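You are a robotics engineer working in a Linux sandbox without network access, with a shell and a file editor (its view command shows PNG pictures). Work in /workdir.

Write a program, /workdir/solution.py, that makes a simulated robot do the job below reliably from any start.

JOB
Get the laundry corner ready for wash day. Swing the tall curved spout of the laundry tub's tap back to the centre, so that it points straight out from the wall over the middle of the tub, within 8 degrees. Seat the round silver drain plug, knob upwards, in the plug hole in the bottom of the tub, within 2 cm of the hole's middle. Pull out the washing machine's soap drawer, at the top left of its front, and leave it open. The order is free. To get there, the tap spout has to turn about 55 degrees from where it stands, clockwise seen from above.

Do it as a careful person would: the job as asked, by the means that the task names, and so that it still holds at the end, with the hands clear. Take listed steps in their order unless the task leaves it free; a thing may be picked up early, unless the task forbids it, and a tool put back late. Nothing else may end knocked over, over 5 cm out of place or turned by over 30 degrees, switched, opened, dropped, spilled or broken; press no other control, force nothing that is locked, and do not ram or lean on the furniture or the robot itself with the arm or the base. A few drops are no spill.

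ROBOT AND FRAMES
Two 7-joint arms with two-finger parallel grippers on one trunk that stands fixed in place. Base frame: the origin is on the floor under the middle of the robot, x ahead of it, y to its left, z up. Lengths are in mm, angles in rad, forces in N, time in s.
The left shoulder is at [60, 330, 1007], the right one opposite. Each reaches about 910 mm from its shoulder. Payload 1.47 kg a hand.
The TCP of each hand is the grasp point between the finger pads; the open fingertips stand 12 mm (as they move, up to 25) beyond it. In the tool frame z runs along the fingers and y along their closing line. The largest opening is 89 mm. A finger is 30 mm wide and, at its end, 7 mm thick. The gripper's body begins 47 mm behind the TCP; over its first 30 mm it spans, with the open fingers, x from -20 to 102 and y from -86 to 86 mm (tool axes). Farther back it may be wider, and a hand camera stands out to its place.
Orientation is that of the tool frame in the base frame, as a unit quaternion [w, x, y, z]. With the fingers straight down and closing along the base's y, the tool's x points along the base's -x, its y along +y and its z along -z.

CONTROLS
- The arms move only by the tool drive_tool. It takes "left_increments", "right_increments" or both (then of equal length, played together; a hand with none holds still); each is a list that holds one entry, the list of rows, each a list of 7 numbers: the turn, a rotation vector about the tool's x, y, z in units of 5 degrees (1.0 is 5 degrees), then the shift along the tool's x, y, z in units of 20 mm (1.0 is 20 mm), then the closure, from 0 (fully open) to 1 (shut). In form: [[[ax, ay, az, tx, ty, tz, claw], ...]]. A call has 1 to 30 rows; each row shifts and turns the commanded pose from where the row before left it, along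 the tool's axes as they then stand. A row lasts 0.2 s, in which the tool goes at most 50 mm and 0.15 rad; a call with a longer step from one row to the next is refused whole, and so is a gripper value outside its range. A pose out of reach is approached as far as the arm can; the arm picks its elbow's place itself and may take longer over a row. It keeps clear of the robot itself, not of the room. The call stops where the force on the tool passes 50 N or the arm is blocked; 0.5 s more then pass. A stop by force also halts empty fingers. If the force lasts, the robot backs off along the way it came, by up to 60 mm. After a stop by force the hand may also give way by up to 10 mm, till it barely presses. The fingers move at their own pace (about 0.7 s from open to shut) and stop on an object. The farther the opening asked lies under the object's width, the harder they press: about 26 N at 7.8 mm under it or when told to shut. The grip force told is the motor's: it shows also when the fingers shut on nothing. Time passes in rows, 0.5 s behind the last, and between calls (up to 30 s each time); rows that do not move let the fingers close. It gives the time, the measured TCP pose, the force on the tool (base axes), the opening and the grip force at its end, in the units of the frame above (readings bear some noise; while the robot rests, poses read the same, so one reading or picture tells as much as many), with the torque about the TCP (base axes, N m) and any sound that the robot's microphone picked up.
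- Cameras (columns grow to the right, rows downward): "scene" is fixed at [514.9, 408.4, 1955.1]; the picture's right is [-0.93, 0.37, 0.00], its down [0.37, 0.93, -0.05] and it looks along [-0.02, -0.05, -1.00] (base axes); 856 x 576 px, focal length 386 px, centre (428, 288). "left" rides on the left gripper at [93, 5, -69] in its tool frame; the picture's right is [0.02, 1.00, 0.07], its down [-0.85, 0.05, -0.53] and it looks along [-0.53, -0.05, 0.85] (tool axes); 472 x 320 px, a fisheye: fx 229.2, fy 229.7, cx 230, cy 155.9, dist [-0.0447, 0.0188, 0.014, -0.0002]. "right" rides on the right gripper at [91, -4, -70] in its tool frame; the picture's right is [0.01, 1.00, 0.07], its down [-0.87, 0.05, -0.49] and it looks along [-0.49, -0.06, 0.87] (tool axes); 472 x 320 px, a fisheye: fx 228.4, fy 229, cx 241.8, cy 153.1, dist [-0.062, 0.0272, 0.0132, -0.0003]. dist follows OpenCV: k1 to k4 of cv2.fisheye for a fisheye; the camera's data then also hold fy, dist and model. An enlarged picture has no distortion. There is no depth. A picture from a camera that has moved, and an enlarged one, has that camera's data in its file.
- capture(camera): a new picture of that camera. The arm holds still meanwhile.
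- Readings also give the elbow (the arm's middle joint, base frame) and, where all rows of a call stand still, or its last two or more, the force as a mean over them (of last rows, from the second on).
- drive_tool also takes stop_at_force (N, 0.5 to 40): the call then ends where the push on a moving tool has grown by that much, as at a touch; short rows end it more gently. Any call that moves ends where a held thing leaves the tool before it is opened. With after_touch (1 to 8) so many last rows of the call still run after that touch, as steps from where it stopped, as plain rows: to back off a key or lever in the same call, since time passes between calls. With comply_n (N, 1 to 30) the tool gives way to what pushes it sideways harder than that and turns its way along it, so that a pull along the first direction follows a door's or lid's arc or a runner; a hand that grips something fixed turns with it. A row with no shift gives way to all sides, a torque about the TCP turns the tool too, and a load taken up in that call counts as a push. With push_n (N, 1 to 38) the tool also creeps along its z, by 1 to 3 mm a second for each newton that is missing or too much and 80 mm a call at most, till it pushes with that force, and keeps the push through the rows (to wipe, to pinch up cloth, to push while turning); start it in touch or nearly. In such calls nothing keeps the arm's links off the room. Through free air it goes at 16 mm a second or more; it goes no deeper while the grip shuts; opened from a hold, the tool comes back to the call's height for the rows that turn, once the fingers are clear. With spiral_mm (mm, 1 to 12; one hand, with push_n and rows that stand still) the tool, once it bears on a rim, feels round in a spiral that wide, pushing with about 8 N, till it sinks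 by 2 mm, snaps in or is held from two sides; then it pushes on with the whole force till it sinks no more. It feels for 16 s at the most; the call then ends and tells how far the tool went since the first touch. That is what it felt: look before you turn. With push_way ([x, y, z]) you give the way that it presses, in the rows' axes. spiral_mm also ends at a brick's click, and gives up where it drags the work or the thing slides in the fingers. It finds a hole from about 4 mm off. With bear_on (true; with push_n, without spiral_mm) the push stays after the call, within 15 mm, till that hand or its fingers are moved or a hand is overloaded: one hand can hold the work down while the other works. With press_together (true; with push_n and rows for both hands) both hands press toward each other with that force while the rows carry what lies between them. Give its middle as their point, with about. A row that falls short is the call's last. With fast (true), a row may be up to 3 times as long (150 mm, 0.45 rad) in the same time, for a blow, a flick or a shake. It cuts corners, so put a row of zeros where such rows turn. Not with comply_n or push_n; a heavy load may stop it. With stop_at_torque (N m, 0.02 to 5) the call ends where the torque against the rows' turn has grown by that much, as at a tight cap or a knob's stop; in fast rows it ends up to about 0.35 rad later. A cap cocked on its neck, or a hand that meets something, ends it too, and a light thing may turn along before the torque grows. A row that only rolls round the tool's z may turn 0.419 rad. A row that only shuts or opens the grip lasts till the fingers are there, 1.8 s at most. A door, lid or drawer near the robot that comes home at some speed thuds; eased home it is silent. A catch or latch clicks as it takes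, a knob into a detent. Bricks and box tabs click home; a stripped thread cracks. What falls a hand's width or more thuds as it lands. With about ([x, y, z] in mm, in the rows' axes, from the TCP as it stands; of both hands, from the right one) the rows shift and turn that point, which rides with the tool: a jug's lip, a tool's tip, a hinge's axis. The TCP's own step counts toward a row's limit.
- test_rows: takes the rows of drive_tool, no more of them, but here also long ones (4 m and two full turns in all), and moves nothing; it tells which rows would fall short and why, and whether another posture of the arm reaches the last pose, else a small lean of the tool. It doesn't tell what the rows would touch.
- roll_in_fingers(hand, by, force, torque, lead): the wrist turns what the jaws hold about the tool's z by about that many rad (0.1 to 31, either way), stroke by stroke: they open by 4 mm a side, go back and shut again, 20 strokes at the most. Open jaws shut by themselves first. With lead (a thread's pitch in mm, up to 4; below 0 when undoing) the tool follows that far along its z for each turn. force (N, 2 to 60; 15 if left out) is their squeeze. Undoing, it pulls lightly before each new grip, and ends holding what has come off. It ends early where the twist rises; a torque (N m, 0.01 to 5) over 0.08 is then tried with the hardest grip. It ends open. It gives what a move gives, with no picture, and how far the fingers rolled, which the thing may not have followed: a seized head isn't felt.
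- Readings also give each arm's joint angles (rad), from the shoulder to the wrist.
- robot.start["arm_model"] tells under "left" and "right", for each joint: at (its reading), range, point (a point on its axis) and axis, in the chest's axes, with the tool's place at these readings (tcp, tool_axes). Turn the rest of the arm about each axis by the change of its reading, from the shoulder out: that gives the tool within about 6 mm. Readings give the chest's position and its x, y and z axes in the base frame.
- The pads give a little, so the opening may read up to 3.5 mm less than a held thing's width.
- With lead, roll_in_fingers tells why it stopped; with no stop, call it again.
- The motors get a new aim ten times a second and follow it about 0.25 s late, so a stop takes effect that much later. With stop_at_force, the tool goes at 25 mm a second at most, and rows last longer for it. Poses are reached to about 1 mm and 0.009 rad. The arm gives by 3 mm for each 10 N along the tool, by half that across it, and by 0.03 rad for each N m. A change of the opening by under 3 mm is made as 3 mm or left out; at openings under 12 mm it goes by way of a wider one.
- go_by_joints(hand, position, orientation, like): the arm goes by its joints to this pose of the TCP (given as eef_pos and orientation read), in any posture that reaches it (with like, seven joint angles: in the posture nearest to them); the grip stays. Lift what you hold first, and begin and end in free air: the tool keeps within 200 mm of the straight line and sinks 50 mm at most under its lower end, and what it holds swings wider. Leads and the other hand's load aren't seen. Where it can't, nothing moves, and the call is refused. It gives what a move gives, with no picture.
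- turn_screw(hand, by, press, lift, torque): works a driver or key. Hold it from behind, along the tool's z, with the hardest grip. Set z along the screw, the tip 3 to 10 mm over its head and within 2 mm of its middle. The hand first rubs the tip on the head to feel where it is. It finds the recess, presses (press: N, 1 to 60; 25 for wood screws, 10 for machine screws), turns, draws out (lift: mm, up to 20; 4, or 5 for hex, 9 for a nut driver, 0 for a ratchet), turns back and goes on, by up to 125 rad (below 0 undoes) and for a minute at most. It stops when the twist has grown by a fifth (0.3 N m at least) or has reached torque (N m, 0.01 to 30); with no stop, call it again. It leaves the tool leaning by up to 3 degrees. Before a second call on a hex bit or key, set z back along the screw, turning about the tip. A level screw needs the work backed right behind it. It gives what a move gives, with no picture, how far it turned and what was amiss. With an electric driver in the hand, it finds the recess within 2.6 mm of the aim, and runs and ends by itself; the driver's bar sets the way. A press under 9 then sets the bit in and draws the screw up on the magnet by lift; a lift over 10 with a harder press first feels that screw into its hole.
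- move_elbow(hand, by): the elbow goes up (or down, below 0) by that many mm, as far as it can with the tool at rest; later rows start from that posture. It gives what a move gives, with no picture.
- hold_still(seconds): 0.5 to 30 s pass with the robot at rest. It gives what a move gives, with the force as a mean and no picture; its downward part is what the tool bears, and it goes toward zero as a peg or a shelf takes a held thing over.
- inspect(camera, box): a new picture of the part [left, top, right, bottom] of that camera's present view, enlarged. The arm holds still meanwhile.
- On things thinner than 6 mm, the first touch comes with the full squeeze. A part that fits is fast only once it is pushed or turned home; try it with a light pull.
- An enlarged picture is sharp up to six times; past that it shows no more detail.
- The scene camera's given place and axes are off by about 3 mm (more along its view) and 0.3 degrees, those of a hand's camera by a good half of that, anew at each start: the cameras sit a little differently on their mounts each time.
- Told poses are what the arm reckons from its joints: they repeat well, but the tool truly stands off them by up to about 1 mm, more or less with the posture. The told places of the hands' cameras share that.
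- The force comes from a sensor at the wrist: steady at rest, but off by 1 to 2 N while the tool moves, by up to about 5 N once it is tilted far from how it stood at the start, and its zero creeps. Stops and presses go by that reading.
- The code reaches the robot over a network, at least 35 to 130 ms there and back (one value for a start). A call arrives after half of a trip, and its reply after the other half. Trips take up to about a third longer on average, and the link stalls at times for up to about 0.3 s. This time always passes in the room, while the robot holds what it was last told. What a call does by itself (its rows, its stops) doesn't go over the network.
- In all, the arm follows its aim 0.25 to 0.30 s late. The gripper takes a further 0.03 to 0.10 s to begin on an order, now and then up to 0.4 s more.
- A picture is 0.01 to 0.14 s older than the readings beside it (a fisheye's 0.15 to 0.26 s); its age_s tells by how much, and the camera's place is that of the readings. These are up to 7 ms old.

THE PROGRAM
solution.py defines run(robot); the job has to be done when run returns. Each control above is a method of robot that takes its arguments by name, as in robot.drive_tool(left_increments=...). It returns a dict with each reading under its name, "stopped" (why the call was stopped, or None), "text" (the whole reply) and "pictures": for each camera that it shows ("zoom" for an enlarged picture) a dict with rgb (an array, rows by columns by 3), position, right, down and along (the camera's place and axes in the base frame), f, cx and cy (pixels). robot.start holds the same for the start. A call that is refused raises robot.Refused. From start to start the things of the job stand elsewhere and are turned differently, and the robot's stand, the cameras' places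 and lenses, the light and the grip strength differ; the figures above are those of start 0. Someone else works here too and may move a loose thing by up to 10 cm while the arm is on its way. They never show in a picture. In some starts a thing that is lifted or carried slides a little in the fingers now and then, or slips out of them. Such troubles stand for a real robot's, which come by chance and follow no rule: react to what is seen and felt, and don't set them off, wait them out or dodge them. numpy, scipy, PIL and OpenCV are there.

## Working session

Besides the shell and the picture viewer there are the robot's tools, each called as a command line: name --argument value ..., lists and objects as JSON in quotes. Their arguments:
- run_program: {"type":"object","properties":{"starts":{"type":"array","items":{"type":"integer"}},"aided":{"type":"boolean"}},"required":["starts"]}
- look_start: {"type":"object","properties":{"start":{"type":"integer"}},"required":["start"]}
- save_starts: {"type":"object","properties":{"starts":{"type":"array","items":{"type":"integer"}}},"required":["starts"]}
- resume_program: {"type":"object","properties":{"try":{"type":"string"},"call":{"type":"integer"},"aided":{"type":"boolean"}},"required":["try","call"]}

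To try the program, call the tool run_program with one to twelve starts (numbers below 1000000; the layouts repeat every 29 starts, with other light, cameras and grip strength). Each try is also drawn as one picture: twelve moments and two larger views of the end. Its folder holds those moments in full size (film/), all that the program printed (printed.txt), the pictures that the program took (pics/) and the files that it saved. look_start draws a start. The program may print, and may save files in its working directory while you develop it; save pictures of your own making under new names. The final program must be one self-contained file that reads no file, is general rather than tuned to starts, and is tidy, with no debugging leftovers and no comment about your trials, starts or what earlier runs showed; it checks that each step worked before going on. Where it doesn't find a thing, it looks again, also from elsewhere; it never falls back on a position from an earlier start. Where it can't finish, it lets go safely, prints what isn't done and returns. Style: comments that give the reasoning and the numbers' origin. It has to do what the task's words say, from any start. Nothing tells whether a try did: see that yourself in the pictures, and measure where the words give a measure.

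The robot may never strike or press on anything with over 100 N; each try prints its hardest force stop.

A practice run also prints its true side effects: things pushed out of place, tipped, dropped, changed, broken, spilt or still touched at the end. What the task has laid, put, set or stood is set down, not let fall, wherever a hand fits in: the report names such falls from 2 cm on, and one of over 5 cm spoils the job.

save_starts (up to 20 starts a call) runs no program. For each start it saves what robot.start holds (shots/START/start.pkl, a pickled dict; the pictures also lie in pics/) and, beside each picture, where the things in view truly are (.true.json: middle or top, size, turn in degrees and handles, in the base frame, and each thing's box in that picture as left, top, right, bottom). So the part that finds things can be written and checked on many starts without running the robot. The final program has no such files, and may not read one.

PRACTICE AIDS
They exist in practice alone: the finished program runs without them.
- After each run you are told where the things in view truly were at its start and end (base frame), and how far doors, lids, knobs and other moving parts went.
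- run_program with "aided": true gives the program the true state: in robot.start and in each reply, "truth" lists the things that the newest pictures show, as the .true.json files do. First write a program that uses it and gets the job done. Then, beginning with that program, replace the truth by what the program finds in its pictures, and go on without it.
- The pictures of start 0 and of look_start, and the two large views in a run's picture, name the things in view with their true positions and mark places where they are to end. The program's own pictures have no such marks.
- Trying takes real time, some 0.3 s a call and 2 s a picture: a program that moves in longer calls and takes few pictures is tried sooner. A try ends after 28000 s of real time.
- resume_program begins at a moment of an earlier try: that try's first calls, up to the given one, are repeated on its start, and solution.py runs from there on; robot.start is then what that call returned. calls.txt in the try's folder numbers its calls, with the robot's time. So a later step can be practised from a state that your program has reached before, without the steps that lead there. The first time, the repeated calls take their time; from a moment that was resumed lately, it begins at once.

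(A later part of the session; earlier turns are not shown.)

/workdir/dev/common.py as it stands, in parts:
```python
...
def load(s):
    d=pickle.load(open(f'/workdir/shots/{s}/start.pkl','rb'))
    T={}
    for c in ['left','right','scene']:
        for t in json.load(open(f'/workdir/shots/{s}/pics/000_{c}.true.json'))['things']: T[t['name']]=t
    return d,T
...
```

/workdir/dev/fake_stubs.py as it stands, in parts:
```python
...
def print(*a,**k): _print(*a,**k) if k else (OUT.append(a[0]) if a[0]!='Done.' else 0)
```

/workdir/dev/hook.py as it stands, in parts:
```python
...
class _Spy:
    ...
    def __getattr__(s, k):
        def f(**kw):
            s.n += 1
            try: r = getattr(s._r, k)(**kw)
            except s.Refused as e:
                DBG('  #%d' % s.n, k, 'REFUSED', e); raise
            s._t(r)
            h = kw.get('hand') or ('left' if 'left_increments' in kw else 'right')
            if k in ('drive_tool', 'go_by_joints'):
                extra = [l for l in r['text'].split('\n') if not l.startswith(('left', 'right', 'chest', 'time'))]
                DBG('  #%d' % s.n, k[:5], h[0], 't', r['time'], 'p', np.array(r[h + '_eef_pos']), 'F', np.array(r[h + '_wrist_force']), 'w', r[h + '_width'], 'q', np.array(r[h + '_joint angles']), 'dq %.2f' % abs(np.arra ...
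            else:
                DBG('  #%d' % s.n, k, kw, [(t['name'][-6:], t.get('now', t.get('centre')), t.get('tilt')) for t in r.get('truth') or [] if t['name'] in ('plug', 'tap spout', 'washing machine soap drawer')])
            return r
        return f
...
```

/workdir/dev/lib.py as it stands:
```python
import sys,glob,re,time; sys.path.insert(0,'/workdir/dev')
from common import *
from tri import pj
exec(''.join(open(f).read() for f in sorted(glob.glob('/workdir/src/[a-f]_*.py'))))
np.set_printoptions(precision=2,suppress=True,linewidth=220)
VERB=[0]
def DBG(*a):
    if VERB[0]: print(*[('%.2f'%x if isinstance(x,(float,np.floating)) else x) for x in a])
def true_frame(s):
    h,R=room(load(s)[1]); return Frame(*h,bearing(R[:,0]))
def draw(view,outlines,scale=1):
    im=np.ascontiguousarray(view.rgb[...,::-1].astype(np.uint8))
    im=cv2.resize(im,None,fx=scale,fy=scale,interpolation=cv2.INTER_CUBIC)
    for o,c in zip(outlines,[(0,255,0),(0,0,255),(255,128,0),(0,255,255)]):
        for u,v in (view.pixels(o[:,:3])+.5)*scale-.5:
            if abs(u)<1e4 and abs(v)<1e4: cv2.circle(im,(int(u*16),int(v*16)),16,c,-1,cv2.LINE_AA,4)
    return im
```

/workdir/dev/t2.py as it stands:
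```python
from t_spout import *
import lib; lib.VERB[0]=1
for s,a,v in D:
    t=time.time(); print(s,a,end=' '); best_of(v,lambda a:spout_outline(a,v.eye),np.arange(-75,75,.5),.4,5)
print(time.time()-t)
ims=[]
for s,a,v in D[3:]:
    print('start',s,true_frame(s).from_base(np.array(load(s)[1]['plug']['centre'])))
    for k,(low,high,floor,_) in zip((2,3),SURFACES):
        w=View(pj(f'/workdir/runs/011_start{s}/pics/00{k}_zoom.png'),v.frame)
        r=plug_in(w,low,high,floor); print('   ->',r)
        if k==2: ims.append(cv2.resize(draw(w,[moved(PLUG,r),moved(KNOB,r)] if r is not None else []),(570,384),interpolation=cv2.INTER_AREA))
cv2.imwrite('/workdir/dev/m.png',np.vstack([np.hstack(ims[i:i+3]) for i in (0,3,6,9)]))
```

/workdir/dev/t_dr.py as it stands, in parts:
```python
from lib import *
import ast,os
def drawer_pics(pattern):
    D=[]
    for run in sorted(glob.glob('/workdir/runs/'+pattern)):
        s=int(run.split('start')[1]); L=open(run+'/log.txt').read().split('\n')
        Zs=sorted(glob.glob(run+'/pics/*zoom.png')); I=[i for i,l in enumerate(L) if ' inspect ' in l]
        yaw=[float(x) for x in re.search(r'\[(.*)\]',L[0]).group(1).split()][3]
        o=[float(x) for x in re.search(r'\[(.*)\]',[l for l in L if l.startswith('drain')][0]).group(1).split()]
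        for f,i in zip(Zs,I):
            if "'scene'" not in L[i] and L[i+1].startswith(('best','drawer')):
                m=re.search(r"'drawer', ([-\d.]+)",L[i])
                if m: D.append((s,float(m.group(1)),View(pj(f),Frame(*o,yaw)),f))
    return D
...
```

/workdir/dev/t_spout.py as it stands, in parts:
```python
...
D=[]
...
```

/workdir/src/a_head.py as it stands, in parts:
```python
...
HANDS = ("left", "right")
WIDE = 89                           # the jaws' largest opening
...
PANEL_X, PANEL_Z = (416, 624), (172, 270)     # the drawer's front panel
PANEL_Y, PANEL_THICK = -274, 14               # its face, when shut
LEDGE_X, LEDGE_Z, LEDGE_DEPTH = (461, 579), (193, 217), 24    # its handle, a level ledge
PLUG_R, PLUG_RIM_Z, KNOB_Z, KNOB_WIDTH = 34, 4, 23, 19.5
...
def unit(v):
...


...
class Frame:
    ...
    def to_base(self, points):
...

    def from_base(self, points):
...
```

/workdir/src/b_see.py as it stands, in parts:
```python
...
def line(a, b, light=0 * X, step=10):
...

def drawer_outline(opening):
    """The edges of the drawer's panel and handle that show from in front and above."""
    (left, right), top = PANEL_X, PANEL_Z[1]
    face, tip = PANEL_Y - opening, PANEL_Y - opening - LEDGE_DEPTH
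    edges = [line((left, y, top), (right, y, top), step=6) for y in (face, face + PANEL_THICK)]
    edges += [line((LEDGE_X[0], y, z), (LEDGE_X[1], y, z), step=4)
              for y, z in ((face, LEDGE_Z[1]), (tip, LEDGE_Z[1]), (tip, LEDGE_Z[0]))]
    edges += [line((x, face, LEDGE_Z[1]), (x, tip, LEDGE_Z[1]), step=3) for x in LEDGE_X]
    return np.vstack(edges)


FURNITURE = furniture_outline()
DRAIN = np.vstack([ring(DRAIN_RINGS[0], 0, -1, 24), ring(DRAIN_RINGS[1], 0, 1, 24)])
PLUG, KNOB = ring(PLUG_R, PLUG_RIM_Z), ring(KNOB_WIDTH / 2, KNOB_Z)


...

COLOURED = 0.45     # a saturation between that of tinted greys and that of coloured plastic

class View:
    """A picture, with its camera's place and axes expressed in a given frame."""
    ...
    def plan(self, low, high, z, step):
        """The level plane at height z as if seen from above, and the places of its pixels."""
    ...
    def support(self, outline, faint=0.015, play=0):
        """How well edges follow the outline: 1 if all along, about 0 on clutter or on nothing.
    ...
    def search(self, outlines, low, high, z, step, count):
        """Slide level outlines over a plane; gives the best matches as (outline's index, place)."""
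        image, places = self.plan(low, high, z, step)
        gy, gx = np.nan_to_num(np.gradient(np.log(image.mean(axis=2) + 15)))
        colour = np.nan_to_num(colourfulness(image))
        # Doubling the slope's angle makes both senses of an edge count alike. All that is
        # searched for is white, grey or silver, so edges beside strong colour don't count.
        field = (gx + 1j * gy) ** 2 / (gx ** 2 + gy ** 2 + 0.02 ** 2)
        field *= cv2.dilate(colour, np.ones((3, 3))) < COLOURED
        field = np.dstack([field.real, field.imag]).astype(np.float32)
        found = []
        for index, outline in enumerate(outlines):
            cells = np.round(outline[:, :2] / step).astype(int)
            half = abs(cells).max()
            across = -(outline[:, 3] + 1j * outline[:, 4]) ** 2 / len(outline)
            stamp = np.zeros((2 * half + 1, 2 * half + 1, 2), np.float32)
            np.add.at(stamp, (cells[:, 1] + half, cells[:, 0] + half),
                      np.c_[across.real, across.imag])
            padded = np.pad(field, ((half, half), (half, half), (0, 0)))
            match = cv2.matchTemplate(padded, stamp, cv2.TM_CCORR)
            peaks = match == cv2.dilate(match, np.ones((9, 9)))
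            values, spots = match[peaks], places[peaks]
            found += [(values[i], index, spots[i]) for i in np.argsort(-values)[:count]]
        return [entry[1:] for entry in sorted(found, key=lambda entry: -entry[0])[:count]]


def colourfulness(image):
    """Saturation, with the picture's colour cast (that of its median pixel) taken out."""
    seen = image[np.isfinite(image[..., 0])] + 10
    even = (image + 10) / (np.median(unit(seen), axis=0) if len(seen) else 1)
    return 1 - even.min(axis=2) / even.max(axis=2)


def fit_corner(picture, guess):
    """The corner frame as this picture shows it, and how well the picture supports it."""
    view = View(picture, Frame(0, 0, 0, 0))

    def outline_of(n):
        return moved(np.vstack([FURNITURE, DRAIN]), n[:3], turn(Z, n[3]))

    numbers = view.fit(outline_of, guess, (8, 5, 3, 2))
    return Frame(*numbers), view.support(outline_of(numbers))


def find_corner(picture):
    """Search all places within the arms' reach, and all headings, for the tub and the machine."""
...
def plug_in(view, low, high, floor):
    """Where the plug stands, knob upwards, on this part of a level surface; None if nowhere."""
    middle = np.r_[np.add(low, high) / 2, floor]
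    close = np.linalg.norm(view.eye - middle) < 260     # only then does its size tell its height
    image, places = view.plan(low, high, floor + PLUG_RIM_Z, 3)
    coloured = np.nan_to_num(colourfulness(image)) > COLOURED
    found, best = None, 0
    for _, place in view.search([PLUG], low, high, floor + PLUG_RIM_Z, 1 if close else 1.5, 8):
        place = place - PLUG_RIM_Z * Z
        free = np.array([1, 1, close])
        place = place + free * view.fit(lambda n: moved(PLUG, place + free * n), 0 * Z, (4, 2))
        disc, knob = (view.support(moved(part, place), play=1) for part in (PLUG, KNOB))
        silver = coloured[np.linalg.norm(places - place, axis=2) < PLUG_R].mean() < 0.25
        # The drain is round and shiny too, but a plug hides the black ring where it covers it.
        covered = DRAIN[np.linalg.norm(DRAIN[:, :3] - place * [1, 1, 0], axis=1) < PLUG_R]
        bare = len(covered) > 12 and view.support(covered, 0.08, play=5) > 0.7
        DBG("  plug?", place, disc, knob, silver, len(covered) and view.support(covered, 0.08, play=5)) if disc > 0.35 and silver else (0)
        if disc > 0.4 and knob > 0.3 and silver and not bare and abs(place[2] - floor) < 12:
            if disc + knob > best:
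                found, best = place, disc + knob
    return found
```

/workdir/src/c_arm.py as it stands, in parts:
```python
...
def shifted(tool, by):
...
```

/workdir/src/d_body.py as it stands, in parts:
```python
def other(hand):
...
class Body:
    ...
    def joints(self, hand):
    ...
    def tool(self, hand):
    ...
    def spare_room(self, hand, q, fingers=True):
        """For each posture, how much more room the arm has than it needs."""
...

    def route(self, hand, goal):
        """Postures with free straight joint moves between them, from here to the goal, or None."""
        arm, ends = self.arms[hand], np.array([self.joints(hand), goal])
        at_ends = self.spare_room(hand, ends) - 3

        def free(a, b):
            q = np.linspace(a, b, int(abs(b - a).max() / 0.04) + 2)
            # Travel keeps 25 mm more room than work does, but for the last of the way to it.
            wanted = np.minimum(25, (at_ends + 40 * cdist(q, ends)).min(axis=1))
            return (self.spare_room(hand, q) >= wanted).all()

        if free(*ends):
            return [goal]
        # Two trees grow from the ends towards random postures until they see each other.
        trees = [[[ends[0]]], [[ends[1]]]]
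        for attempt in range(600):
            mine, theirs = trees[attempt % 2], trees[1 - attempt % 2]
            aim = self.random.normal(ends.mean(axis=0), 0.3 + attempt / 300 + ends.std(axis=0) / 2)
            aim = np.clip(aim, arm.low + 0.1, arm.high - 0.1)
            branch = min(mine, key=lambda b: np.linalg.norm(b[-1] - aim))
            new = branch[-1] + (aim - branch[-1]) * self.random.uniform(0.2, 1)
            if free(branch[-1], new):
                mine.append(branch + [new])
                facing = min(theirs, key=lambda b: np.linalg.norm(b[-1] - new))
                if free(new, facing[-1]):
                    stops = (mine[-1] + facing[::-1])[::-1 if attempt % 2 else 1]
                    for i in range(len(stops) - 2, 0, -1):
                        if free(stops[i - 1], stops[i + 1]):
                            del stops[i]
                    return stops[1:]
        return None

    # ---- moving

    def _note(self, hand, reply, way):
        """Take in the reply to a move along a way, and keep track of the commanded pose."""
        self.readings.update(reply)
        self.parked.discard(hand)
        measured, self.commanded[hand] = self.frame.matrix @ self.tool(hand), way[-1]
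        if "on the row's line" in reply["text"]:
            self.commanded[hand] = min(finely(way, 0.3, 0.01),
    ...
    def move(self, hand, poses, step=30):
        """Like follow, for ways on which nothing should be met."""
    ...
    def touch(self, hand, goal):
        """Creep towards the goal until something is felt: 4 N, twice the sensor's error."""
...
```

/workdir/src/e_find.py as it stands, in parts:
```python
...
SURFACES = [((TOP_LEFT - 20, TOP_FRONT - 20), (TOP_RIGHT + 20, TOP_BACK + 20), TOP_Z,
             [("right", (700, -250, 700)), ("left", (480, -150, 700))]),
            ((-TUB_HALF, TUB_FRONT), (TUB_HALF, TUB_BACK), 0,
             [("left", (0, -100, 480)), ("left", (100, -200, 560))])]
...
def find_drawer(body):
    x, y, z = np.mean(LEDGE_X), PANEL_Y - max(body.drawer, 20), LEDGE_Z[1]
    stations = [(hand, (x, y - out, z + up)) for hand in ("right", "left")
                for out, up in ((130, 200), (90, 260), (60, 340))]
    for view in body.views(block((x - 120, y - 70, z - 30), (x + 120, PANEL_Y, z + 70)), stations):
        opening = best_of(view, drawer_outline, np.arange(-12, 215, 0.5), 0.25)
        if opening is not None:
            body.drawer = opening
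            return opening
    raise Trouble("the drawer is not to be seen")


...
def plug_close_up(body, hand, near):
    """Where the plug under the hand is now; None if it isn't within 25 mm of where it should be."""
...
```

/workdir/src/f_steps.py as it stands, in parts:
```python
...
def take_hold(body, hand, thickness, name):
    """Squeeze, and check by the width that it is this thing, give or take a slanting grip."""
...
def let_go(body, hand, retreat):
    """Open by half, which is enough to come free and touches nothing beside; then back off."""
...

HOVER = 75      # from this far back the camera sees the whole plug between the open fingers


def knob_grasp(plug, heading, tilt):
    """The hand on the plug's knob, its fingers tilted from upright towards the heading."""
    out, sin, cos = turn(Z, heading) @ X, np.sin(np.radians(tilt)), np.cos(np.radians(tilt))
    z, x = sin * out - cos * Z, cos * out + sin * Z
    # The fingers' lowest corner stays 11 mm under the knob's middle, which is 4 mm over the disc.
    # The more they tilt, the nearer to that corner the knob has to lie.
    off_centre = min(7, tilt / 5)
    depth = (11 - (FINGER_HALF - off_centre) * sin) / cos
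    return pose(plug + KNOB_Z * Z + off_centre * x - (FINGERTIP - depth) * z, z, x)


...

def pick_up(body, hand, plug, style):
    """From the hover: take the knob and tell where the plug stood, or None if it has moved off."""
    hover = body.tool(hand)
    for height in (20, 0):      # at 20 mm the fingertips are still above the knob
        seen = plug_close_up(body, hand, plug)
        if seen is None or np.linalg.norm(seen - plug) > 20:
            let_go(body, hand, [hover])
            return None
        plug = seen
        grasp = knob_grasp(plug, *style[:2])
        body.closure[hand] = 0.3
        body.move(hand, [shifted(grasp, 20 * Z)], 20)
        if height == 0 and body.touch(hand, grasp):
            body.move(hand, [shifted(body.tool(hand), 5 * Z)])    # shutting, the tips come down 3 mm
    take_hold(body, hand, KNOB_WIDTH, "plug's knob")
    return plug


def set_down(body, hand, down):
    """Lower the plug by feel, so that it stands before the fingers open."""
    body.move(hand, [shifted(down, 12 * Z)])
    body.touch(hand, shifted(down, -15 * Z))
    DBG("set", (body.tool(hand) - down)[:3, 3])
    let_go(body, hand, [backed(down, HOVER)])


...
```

View /workdir/dev/m.png

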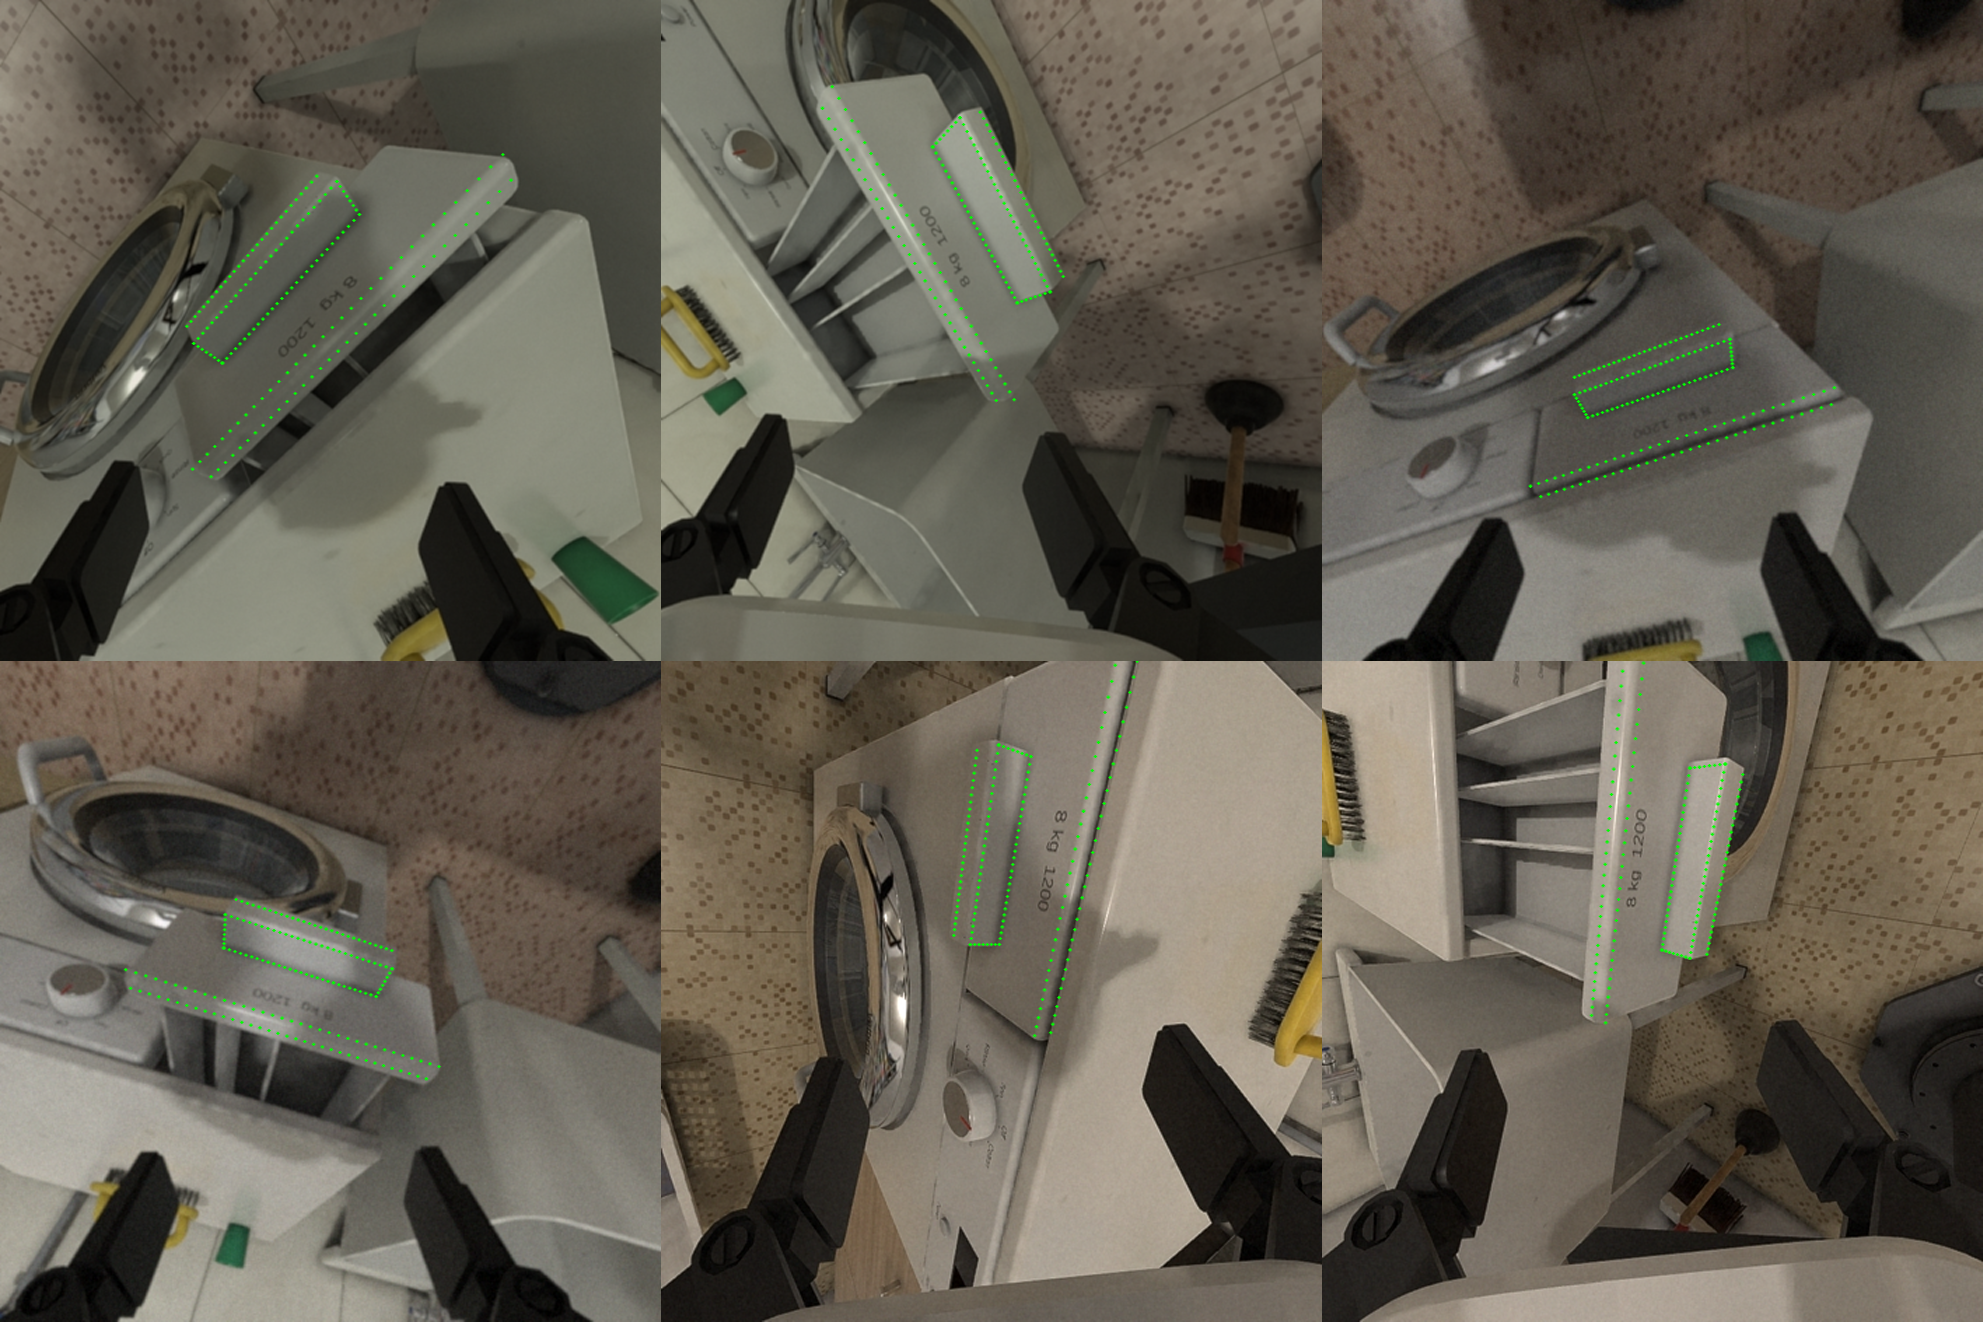

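```bash
cd /workdir/dev && cat > t3.py <<'EOF'
from t_spout import *
ims=[]
for s,a,v in D[3:]+[(0,0,D[0][2])]:
    w=View(pj(f'/workdir/runs/011_start{s}/pics/002_zoom.png' if s else '/workdir/runs/009_start0/pics/006_zoom.png'),v.frame)
    low,high,floor,_=SURFACES[0]
    im,pl=w.plan(low,high,floor,3); c=np.nan_to_num(colourfulness(im))
    col=np.zeros(c.shape+(3,),np.uint8)
    for t,k in ((.12,(120,60,0)),(.2,(0,200,0)),(.3,(0,255,255)),(.45,(0,0,255))): col[c>t]=k
    ims.append(np.vstack([np.nan_to_num(im[...,::-1]).astype(np.uint8),col]))
ims.append(0*ims[0])
cv2.imwrite('m.png',np.vstack([np.hstack(ims[:7]),np.hstack(ims[7:])]))
EOF
python3 t3.py
cat > t4.py <<'EOF'
from t_dr import *
D=drawer_pics(sys.argv[1])
def parts(o):
    (left, right), (bot,top) = PANEL_X, PANEL_Z
    face, tip = PANEL_Y - o, PANEL_Y - o - LEDGE_DEPTH
    P={}
    P['back']=line((left,face+19,top),(right,face+19,top),step=6)
    P['front']=line((left,face,top),(right,face,top),step=6)
    for n,(y,z) in dict(root=(face, LEDGE_Z[1]),tip=(tip, LEDGE_Z[1]),low=(tip, LEDGE_Z[0])).items():
        P[n]=line((LEDGE_X[0], y, z), (LEDGE_X[1], y, z), step=4)
        P[n+'X']=np.vstack([line((left+3, y, z), (LEDGE_X[0]-8, y, z), step=4),line((right-3, y, z), (LEDGE_X[1]+8, y, z), step=4)])
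    P['ends']=np.vstack([line((x, face, LEDGE_Z[1]), (x, tip, LEDGE_Z[1]), step=3) for x in LEDGE_X])
    P['endsV']=np.vstack([line((x, tip, LEDGE_Z[0]), (x, tip, LEDGE_Z[1]), step=3) for x in LEDGE_X])
    P['sides']=np.vstack([line((x, face, bot), (x, face, top), step=4) for x in PANEL_X])
    return P
if __name__=='__main__':
  O=np.arange(-12,215,1.)
  for s,a,v,f in D:
    C={k:np.array([v.support(parts(o)[k],play=1) for o in O]) for k in parts(0)}
    near=abs(O-a)<4; out=' '.join('%s %.2f'%(k,C[k][near].max()) for k in C if k[-1]!='X')
    res=[]
    for sc in [(C['back']+C['root']+C['tip']+C['low']+C['ends']+C['endsV']+2*C['sides'])/8,(C['back']+C['root']+C['tip']+C['low']+C['ends']+C['endsV']+2*C['sides']-C['rootX']-C['tipX']-C['lowX'])/8]:
        res.append('%.0f %.2f/%.2f@%.0f'%(O[sc.argmax()],sc[near].max(),sc[abs(O-a)>8].max(),O[abs(O-a)>8][sc[abs(O-a)>8].argmax()]))
    print(s,a,out,'|',*res)
EOF
python3 t4.py '012*'
```

```text
0 29.9 back 0.98 front 0.61 root 0.93 tip 0.61 low 0.91 ends 0.17 endsV 0.38 sides 0.72 | 28 0.67/0.35@21 28 0.59/0.29@-3
0 191.4 back 0.92 front 0.80 root 0.91 tip 0.87 low 0.94 ends 0.81 endsV 0.69 sides 0.76 | 191 0.76/0.30@183 191 0.74/0.33@-5
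2 0.0 back 0.96 front 0.49 root 0.91 tip 0.47 low 0.61 ends 0.54 endsV 0.25 sides 0.82 | 2 0.66/0.35@87 3 0.61/0.29@12
2 87.1 back 0.88 front 0.55 root 0.85 tip 0.68 low 0.80 ends 0.57 endsV 0.61 sides 0.70 | 87 0.63/0.28@165 88 0.55/0.17@2
2 94.1 back 0.90 front 0.54 root 0.84 tip 0.73 low 0.85 ends 0.50 endsV 0.72 sides 0.68 | 95 0.65/0.30@-3 95 0.56/0.20@-6
2 102.7 back 0.93 front 0.58 root 0.80 tip 0.78 low 0.76 ends 0.45 endsV 0.57 sides 0.57 | 103 0.62/0.35@1 103 0.56/0.26@-4
2 109.3 back 0.95 front 0.59 root 0.83 tip 0.75 low 0.79 ends 0.52 endsV 0.52 sides 0.66 | 110 0.63/0.32@-10 110 0.59/0.28@-10
7 0.0 back 0.57 front 0.84 root 0.86 tip 0.40 low 0.47 ends 0.76 endsV 0.46 sides 0.62 | 5 0.55/0.46@9 5 0.47/0.44@9
7 183.4 back 0.89 front 0.79 root 0.89 tip 0.91 low 0.96 ends 0.32 endsV 0.50 sides 0.34 | 183 0.59/0.30@196 183 0.52/0.29@-8
```

View /workdir/dev/m.png

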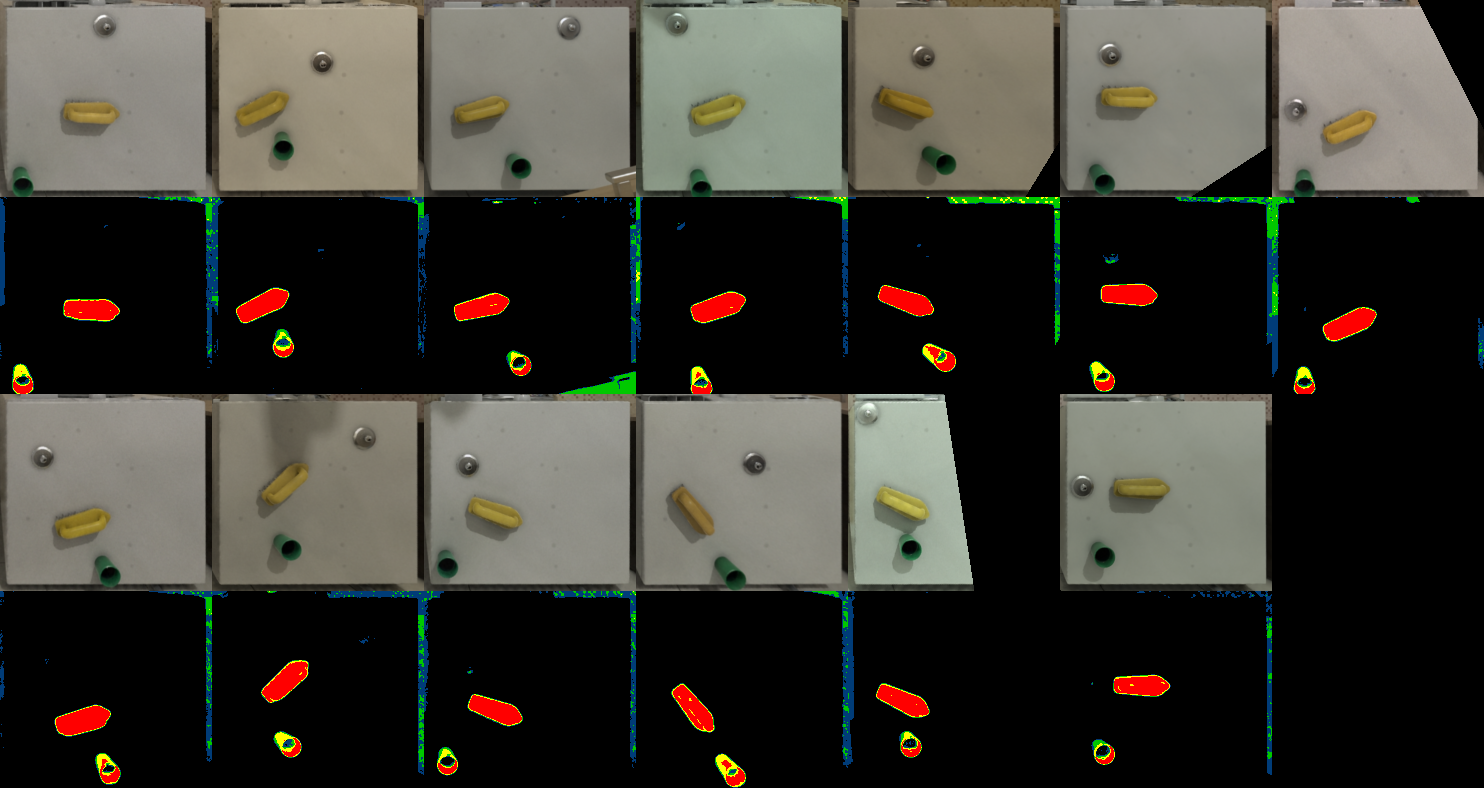

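```bash
cd /workdir && python3 - <<'EOF'
def sub(p,a,b,n=1):
    s=open(p).read(); assert s.count(a)>=1,(p,a); open(p,'w').write(s.replace(a,b) if n==0 else s.replace(a,b,n))
def between(p,a,b,new):
    s=open(p).read(); i=s.index(a); j=s.index(b,i); open(p,'w').write(s[:i]+new+s[j:])
open('dev/ed.py','w').write('''def sub(p,a,b):
    p='/workdir/src/'+p; s=open(p).read(); assert s.count(a)==1,(p,a,s.count(a)); open(p,'w').write(s.replace(a,b))
def span(p,a,b,new):
    p='/workdir/src/'+p; s=open(p).read(); i=s.index(a); j=s.index(b,i) if b else len(s); open(p,'w').write(s[:i]+new+s[j:])
A,B,C,D,E,F='a_head.py b_see.py c_arm.py d_body.py e_find.py f_steps.py'.split()
''')
exec(open('dev/ed.py').read())
sub(A,'PANEL_Y, PANEL_THICK = -274, 14 ','PANEL_Y, PANEL_THICK = -274, 21 ')
span(B,'def drawer_outline','FURNITURE =','''def drawer_outline(opening):
    """The edges of the drawer's panel and handle that show from in front and above."""
    (left, right), (bottom, top), (under, over) = PANEL_X, PANEL_Z, LEDGE_Z
    face = PANEL_Y - opening
    tip, back = face - LEDGE_DEPTH, face + PANEL_THICK - 2      # the back edge is rounded off
    edges = [line((left, back, top), (right, back, top), step=6)]
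    edges += [line((x, face, bottom), (x, face, top), step=3) for x in PANEL_X]
    edges += [line((LEDGE_X[0], y, z), (LEDGE_X[1], y, z), step=4)
              for y, z in ((face, over), (tip, over), (tip, under))]
    edges += [line((x, tip, over), (x, y, z), step=2)
              for x in LEDGE_X for y, z in ((face, over), (tip, under))]
    return np.vstack(edges)


''')
sub(B,'COLOURED = 0.45     # a saturation between that of tinted greys and that of coloured plastic','COLOURED = 0.22     # a saturation above that of tinted greys, and under that of shaded plastic')
span(B,'        colour = np.nan_to_num(colourfulness(image))','        field = np.dstack','''        # Doubling the slope's angle makes both senses of an edge count alike.
        field = (gx + 1j * gy) ** 2 / (gx ** 2 + gy ** 2 + 0.02 ** 2)
''')
span(B,'def colourfulness','def fit_corner','''def coloured(image):
    """Which pixels aren't grey, once the colour cast (that of the median pixel) is taken out."""
    seen = image[np.isfinite(image[..., 0])] + 10       # the offset calms the grain in the dark
    even = (image + 10) / (np.median(unit(seen), axis=0) if len(seen) else 1)
    return 1 - even.min(axis=2) / even.max(axis=2) > COLOURED


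''')
sub(B,'coloured = np.nan_to_num(colourfulness(image)) > COLOURED','colour = coloured(image)')
sub(B,'silver = coloured[','silver = colour[')
sub(B,'.mean() < 0.25','.mean() < 0.2')
sub(B,'knob > 0.3 and','knob > 0.2 and')
sub(E,'np.nan_to_num(colourfulness(image)) > COLOURED','coloured(image)')
sub(E,'np.arange(-12, 215, 0.5), 0.25)','np.arange(-12, 215), 0.42, play=1)')
span(D,'    def route(','    # ---- moving','''    def route(self, hand, goal):
        """Postures with free straight joint moves between them, from here to the goal, or None."""
        arm, ends = self.arms[hand], np.array([self.joints(hand), goal])
        at_ends = self.spare_room(hand, ends) - 3

        def free(a, b, margin=25):
            # Travel keeps a margin more room than work does, but for the last of the way to it.
            q = np.linspace(a, b, int(abs(b - a).max() / 0.04) + 2)
            wanted = np.minimum(margin, (at_ends + 1.6 * margin * cdist(q, ends)).min(axis=1))
            return (self.spare_room(hand, q) >= wanted).all()

        def straightened(stops):
            for _ in range(150):
                i = self.random.integers(1, len(stops) - 1)
                before, stop, after = stops[i - 1:i + 2]
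                nearer = stop + ((before + after) / 2 - stop) * self.random.random(7) ** 3
                if len(stops) > 3 and free(before, after):
                    del stops[i]
                elif free(before, nearer, 35) and free(nearer, after, 35):
                    stops[i] = nearer
            return stops[1:]

        if free(*ends):
            return [goal]
        # Two trees grow from the ends towards ever wilder postures until they see each other.
        trees = [[[ends[0]]], [[ends[1]]]]
        for attempt in range(1500):
            mine, theirs = trees[attempt % 2], trees[1 - attempt % 2]
            aim = ends[0] + self.random.random(7) * (ends[1] - ends[0])
            aim = np.clip(self.random.normal(aim, attempt / 600), arm.low + 0.1, arm.high - 0.1)
            branch = min(mine, key=lambda b: np.linalg.norm(b[-1] - aim))
            if free(branch[-1], aim):
                mine.append(branch + [aim])
                facing = min(theirs, key=lambda b: np.linalg.norm(b[-1] - aim))
                if free(aim, facing[-1]):
                    return straightened((mine[-1] + facing[::-1])[::-1 if attempt % 2 else 1])
        return None

''')
span(F,'def pick_up','def set_down','''def pick_up(body, hand, plug, style):
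    """From the hover: take the knob and tell where the plug stood, or None if it has moved off."""
    hover = body.tool(hand)
    for opening in (62, 45):    # wide for the second look; then so that the tips are over the disc
        seen = plug_close_up(body, hand, plug)
        if seen is None or np.linalg.norm(seen - plug) > 20:
            let_go(body, hand, [hover])
            return None
        plug, grasp = seen, knob_grasp(seen, *style[:2])
        body.closure[hand] = 1 - opening / WIDE
        body.move(hand, [shifted(grasp, 22 * Z)], 20)       # the tips are still above the knob
    # The camera is least sure of distance, so the height is taken from a touch on the disc.
    if body.touch(hand, shifted(grasp, -16 * Z)):
        DBG("felt", (body.tool(hand) - grasp)[:3, 3])
        body.move(hand, [shifted(grasp, ((body.tool(hand) - grasp)[2, 3] + TIP_GAP) * Z)])
    take_hold(body, hand, KNOB_WIDTH, "plug's knob")
    return plug


''')
sub(F,'''between the open fingers
''','''between the open fingers
TIP_GAP = 4     # between the fingertips and the disc, while they hold the knob
''')
sub(F,"which is 4 mm over the disc.","which leaves that gap.")
sub(F,'shifted(down, 12 * Z)','shifted(down, 15 * Z)')
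EOF
python3 - <<'EOF'
p='/workdir/dev/hook.py'; s=open(p).read()
s=s.replace("""            else:
                DBG('  #%d' % s.n, k, kw""","""                if 'like' in kw and abs(np.array(r[h + '_joint angles']) - kw['like']).max() > 0.15:
                    DBG('LIKE', h, s.q[h], np.round(kw['like'], 3).tolist(), r[h + '_joint angles'])
                s.q[h] = r[h + '_joint angles']
            else:
                DBG('  #%d' % s.n, k, kw""").replace("s.n = 0","s.n = 0; s.q = {h: r.start[h + '_joint angles'] for h in HANDS}")
open(p,'w').write(s)
EOF
cat > dev/t_corner.py <<'EOF'
from lib import *
R=[]
for s in range(int(sys.argv[1]),120,2):
    d,T=load(s); F,sup=find_corner(d['pictures']['scene']); G=true_frame(s)
    e=np.r_[G.from_base(F.origin),F.numbers[3]-G.numbers[3],G.from_base(F.to_base(np.array([520,-280,200.])))-[520,-280,200],sup]; R.append(e)
    if abs(e[:3]).max()>20 or sup<.5: print(s,e)
R=np.array(R); print(R.mean(0),R.std(0),R[:,-1].min())
EOF
cd dev; export OMP_NUM_THREADS=1; (python3 t_corner.py 0 & python3 t_corner.py 1; wait); python3 t2.py | tail -n +17 | grep -v "  0.  \]" | grep -v None; cd ..; dev/build.sh
```

```text
[ 1.75 -1.07  0.72  0.13  2.37  0.1   0.72  0.79] [4.48 3.93 4.37 0.24 4.77 4.09 4.37 0.1 ] 0.5656893853177479
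[ 2.55 -2.54  0.43  0.08  2.92 -1.85  0.43  0.78] [4.68 4.64 3.69 0.21 4.7  4.64 3.69 0.09] 0.566855451750968
start 1 [ 703.64 -216.36  314.  ]
  plug? [ 698.46 -214.92  300.  ] 0.81 0.77 True 0
   -> [ 698.46 -214.92  300.  ]
  plug? [2.53 0.15 0.  ] 0.89 -0.00 True 0.95
start 3 [ 720.1  -104.89  313.  ]
  plug? [ 714.13 -111.27  300.  ] 0.71 0.32 True 0
  plug? [ 722.02 -108.52  300.  ] 0.69 0.05 True 0
   -> [ 714.13 -111.27  300.  ]
start 4 [ 824.19 -208.55  314.  ]
  plug? [ 819.19 -208.16  300.  ] 0.83 0.72 True 0
   -> [ 819.19 -208.16  300.  ]
start 5 [ 512.81 -220.56  313.  ]
  plug? [ 507.29 -219.8   300.  ] 0.88 0.74 True 0
  plug? [440.13 260.3  300.  ] 0.39 0.03 True 0
   -> [ 507.29 -219.8   300.  ]
start 6 [ 613.7  -121.14  313.  ]
  plug? [ 609.06 -121.58  300.  ] 0.84 0.83 True 0
  plug? [618.91 227.01 300.  ] 0.58 0.04 True 0
   -> [ 609.06 -121.58  300.  ]
start 7 [ 537.71 -128.76  314.  ]
  plug? [ 534.35 -127.47  300.  ] 0.79 0.72 True 0
  plug? [427.89 241.92 300.  ] 0.47 0.01 True 0
   -> [ 534.35 -127.47  300.  ]
start 8 [459.3   37.18 313.  ]
  plug? [456.05  37.37 300.  ] 0.71 0.77 True 0
  plug? [456.85  45.41 300.  ] 0.62 0.24 True 0
   -> [456.05  37.37 300.  ]
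start 9 [ 517.16 -102.6   313.  ]
  plug? [ 511.59 -102.17  300.  ] 0.77 0.61 True 0
  plug? [ 965.34 -246.65  300.  ] 0.36 0.00 True 0
  plug? [629.94 242.6  300.  ] 0.37 -0.03 True 0
   -> [ 511.59 -102.17  300.  ]
start 12 [ 845.71 -159.9   313.  ]
  plug? [ 840.62 -160.52  300.  ] 0.86 0.80 True 0
  plug? [578.8  208.92 300.  ] 0.41 0.06 True 0
   -> [ 840.62 -160.52  300.  ]
start 16 [519.57 -79.76 313.  ]
  plug? [515.42 -77.81 300.  ] 0.75 0.74 True 0
   -> [515.42 -77.81 300.  ]
start 17 [741.08 -85.96 314.  ]
  plug? [738.58 -84.27 300.  ] 0.85 0.82 True 0
  plug? [432.42 247.34 300.  ] 0.35 0.04 True 0
   -> [738.58 -84.27 300.  ]
start 77 [ 446.83 -235.38  313.  ]
  plug? [ 441.85 -233.51  300.  ] 0.60 0.26 True 0
  plug? [ 448.94 -231.26  300.  ] 0.61 0.14 True 0
   -> [ 441.85 -233.51  300.  ]
```

run_program --starts '[1,3,5,12]' --aided true

```text
start 1: the program ran to its end; ended at 129 s after 61 calls; force stops 0; side effects: none; picture: runs/013_start1/film.png
truly, at the start (base frame, mm): tap spout middle [762.0, 696.0, 1137.0], turned to 55.0 degrees (shut 0.0, open 60.0); plug middle [828.0, -80.0, 871.0], turned 37.0 degrees; laundry tub plug hole top [546.0, 600.0, 557.0], turned -50.0 degrees; washing machine soap drawer middle [703.0, 50.0, 777.0], slid to 37.4 (shut 0.0, open 200.0); service area breaker middle [-75.0, 521.0, 1436.0], turned to 28.0 degrees (shut -28.0, open 28.0); fuse box cover middle [-132.0, 448.0, 1414.0], turned to -0.0 degrees (shut 0.0, open 100.0)
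truly, at the end (base frame, mm): tap spout middle [695.0, 724.0, 1137.0], turned to -0.2 degrees (shut 0.0, open 60.0); plug middle [545.0, 600.0, 571.0], turned 55.0 degrees; laundry tub plug hole top [546.0, 600.0, 557.0], turned -50.0 degrees; washing machine soap drawer middle [586.0, -48.0, 777.0], slid to 189.9 (shut 0.0, open 200.0); service area breaker middle [-75.0, 521.0, 1436.0], turned to 28.0 degrees (shut -28.0, open 28.0); fuse box cover middle [-132.0, 448.0, 1414.0], turned to -0.0 degrees (shut 0.0, open 100.0)
truly, parts that move: tap spout turns from 0 (shut) to 60 (open) degrees: 55 at the start, -0.2 to 55 on the way, -0.2 at the end; washing machine soap drawer slides from 0 (shut) to 200 (open) mm: 37.4 at the start, 36.4 to 189.9 on the way, 189.9 at the end; service area breaker turns from -28 (shut) to 28 (open) degrees: 28 at the start, 28 to 28 on the way, 28 at the end; fuse box cover turns from 0 (shut) to 100 (open) degrees: -0 at the start, -0 to -0 on the way, -0 at the end; cold tap turns from 0 (shut) to 85 (open) degrees: 0 at the start, 0 to 0 on the way, 0 at the end; hot tap turns from 0 (shut) to 85 (open) degrees: 0 at the start, 0 to 0 on the way, 0 at the end; washing machine program dial turns from 0 (shut) to 315 (open) degrees: 0 at the start, 0 to 0 on the way, 0 at the end; washing machine power button slides from 0 (shut) to 2 (open) mm: -0 at the start, -0 to -0 on the way, -0 at the end
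Done.

start 3: the program ran to its end; ended at 182 s after 103 calls; force stops 0; side effects: none; picture: runs/013_start3/film.png
truly, at the start (base frame, mm): tap spout middle [56.0, 1062.0, 1127.0], turned to 55.0 degrees (shut 0.0, open 60.0); plug middle [687.0, 685.0, 860.0], turned 20.0 degrees; laundry tub plug hole top [-24.0, 840.0, 547.0], turned -4.0 degrees; washing machine soap drawer middle [484.0, 584.0, 766.0], slid to 28.2 (shut 0.0, open 200.0)
truly, at the end (base frame, mm): tap spout middle [-10.0, 1034.0, 1127.0], turned to 0.3 degrees (shut 0.0, open 60.0); plug middle [-25.0, 843.0, 560.0], turned 47.0 degrees; laundry tub plug hole top [-24.0, 840.0, 547.0], turned -4.0 degrees; washing machine soap drawer middle [473.0, 426.0, 766.0], slid to 186.2 (shut 0.0, open 200.0)
truly, parts that move: tap spout turns from 0 (shut) to 60 (open) degrees: 55 at the start, 0.3 to 55.5 on the way, 0.3 at the end; washing machine soap drawer slides from 0 (shut) to 200 (open) mm: 28.2 at the start, 28.2 to 186.2 on the way, 186.2 at the end; cold tap turns from 0 (shut) to 85 (open) degrees: 0 at the start, 0 to 0 on the way, 0 at the end; hot tap turns from 0 (shut) to 85 (open) degrees: 0 at the start, 0 to 0 on the way, 0 at the end; washing machine program dial turns from 0 (shut) to 315 (open) degrees: 0 at the start, 0 to 0 on the way, 0 at the end; washing machine power button slides from 0 (shut) to 2 (open) mm: -0 at the start, -0 to -0 on the way, -0 at the end; washing machine start button slides from 0 (shut) to 2 (open) mm: -0 at the start, -0 to -0 on the way, -0 at the end; washer water valve turns from 0 (shut) to 90 (open) degrees: 0 at the start, 0 to 0 on the way, 0 at the end
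Done.

start 5: the program ran to its end; ended at 141 s after 69 calls; force stops 0; side effects: none; picture: runs/013_start5/film.png
truly, at the start (base frame, mm): tap spout middle [961.0, 163.0, 1138.0], turned to 55.0 degrees (shut 0.0, open 60.0); plug middle [520.0, -293.0, 871.0], turned 88.0 degrees; laundry tub plug hole top [733.0, 223.0, 558.0], turned -89.0 degrees; washing machine soap drawer middle [522.0, -305.0, 777.0], slid to 27.5 (shut 0.0, open 200.0)
truly, at the end (base frame, mm): tap spout middle [927.0, 226.0, 1138.0], turned to -0.0 degrees (shut 0.0, open 60.0); plug middle [734.0, 224.0, 571.0], turned 92.0 degrees; laundry tub plug hole top [733.0, 223.0, 558.0], turned -89.0 degrees; washing machine soap drawer middle [360.0, -308.0, 777.0], slid to 189.4 (shut 0.0, open 200.0); washing machine program dial middle [461.0, -487.0, 784.0], turned to 0.0 degrees (shut 0.0, open 315.0)
truly, parts that move: tap spout turns from 0 (shut) to 60 (open) degrees: 55 at the start, -0 to 55 on the way, -0 at the end; washing machine soap drawer slides from 0 (shut) to 200 (open) mm: 27.5 at the start, 27.4 to 189.4 on the way, 189.4 at the end; washing machine program dial turns from 0 (shut) to 315 (open) degrees: 0 at the start, 0 to 0 on the way, 0 at the end; hot tap turns from 0 (shut) to 85 (open) degrees: 0 at the start, 0 to 0 on the way, 0 at the end; cold tap turns from 0 (shut) to 85 (open) degrees: 0 at the start, 0 to 0 on the way, 0 at the end; washing machine power button slides from 0 (shut) to 2 (open) mm: -0 at the start, -0 to -0 on the way, -0 at the end; washing machine door turns from 0 (shut) to 130 (open) degrees: 0 at the start, 0 to 0 on the way, 0 at the end
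Done.

start 12: the program ran to its end; ended at 223 s after 108 calls; force stops 0; side effects: washer drawer is still touched; picture: runs/013_start12/film.png
truly, at the start (base frame, mm): tap spout middle [305.0, 1072.0, 1138.0], turned to 55.0 degrees (shut 0.0, open 60.0); plug middle [668.0, 278.0, 871.0], turned -46.0 degrees; laundry tub plug hole top [112.0, 935.0, 558.0], turned -39.0 degrees; washing machine soap drawer middle [399.0, 456.0, 777.0], slid to 0.0 (shut 0.0, open 200.0)
truly, at the end (base frame, mm): tap spout middle [235.0, 1086.0, 1138.0], turned to 0.1 degrees (shut 0.0, open 60.0); plug middle [111.0, 938.0, 571.0], turned -28.0 degrees; laundry tub plug hole top [112.0, 935.0, 558.0], turned -39.0 degrees; washing machine soap drawer middle [279.0, 308.0, 777.0], slid to 189.9 (shut 0.0, open 200.0)
truly, parts that move: tap spout turns from 0 (shut) to 60 (open) degrees: 55 at the start, 0.1 to 55 on the way, 0.1 at the end; washing machine soap drawer slides from 0 (shut) to 200 (open) mm: 0 at the start, 0 to 189.9 on the way, 189.9 at the end; hot tap turns from 0 (shut) to 85 (open) degrees: 0 at the start, 0 to 0 on the way, 0 at the end; cold tap turns from 0 (shut) to 85 (open) degrees: 0 at the start, 0 to 0 on the way, 0 at the end; washing machine program dial turns from 0 (shut) to 315 (open) degrees: 0 at the start, 0 to 0 on the way, 0 at the end; washer water valve turns from 0 (shut) to 90 (open) degrees: 0 at the start, 0 to 0 on the way, 0 at the end; washing machine power button slides from 0 (shut) to 2 (open) mm: -0 at the start, -0 to -0 on the way, -0 at the end; washing machine door turns from 0 (shut) to 130 (open) degrees: 0 at the start, 0 to 0 on the way, 0 at the end
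seat_plug: the plug slipped out of the fingers
Done.
```

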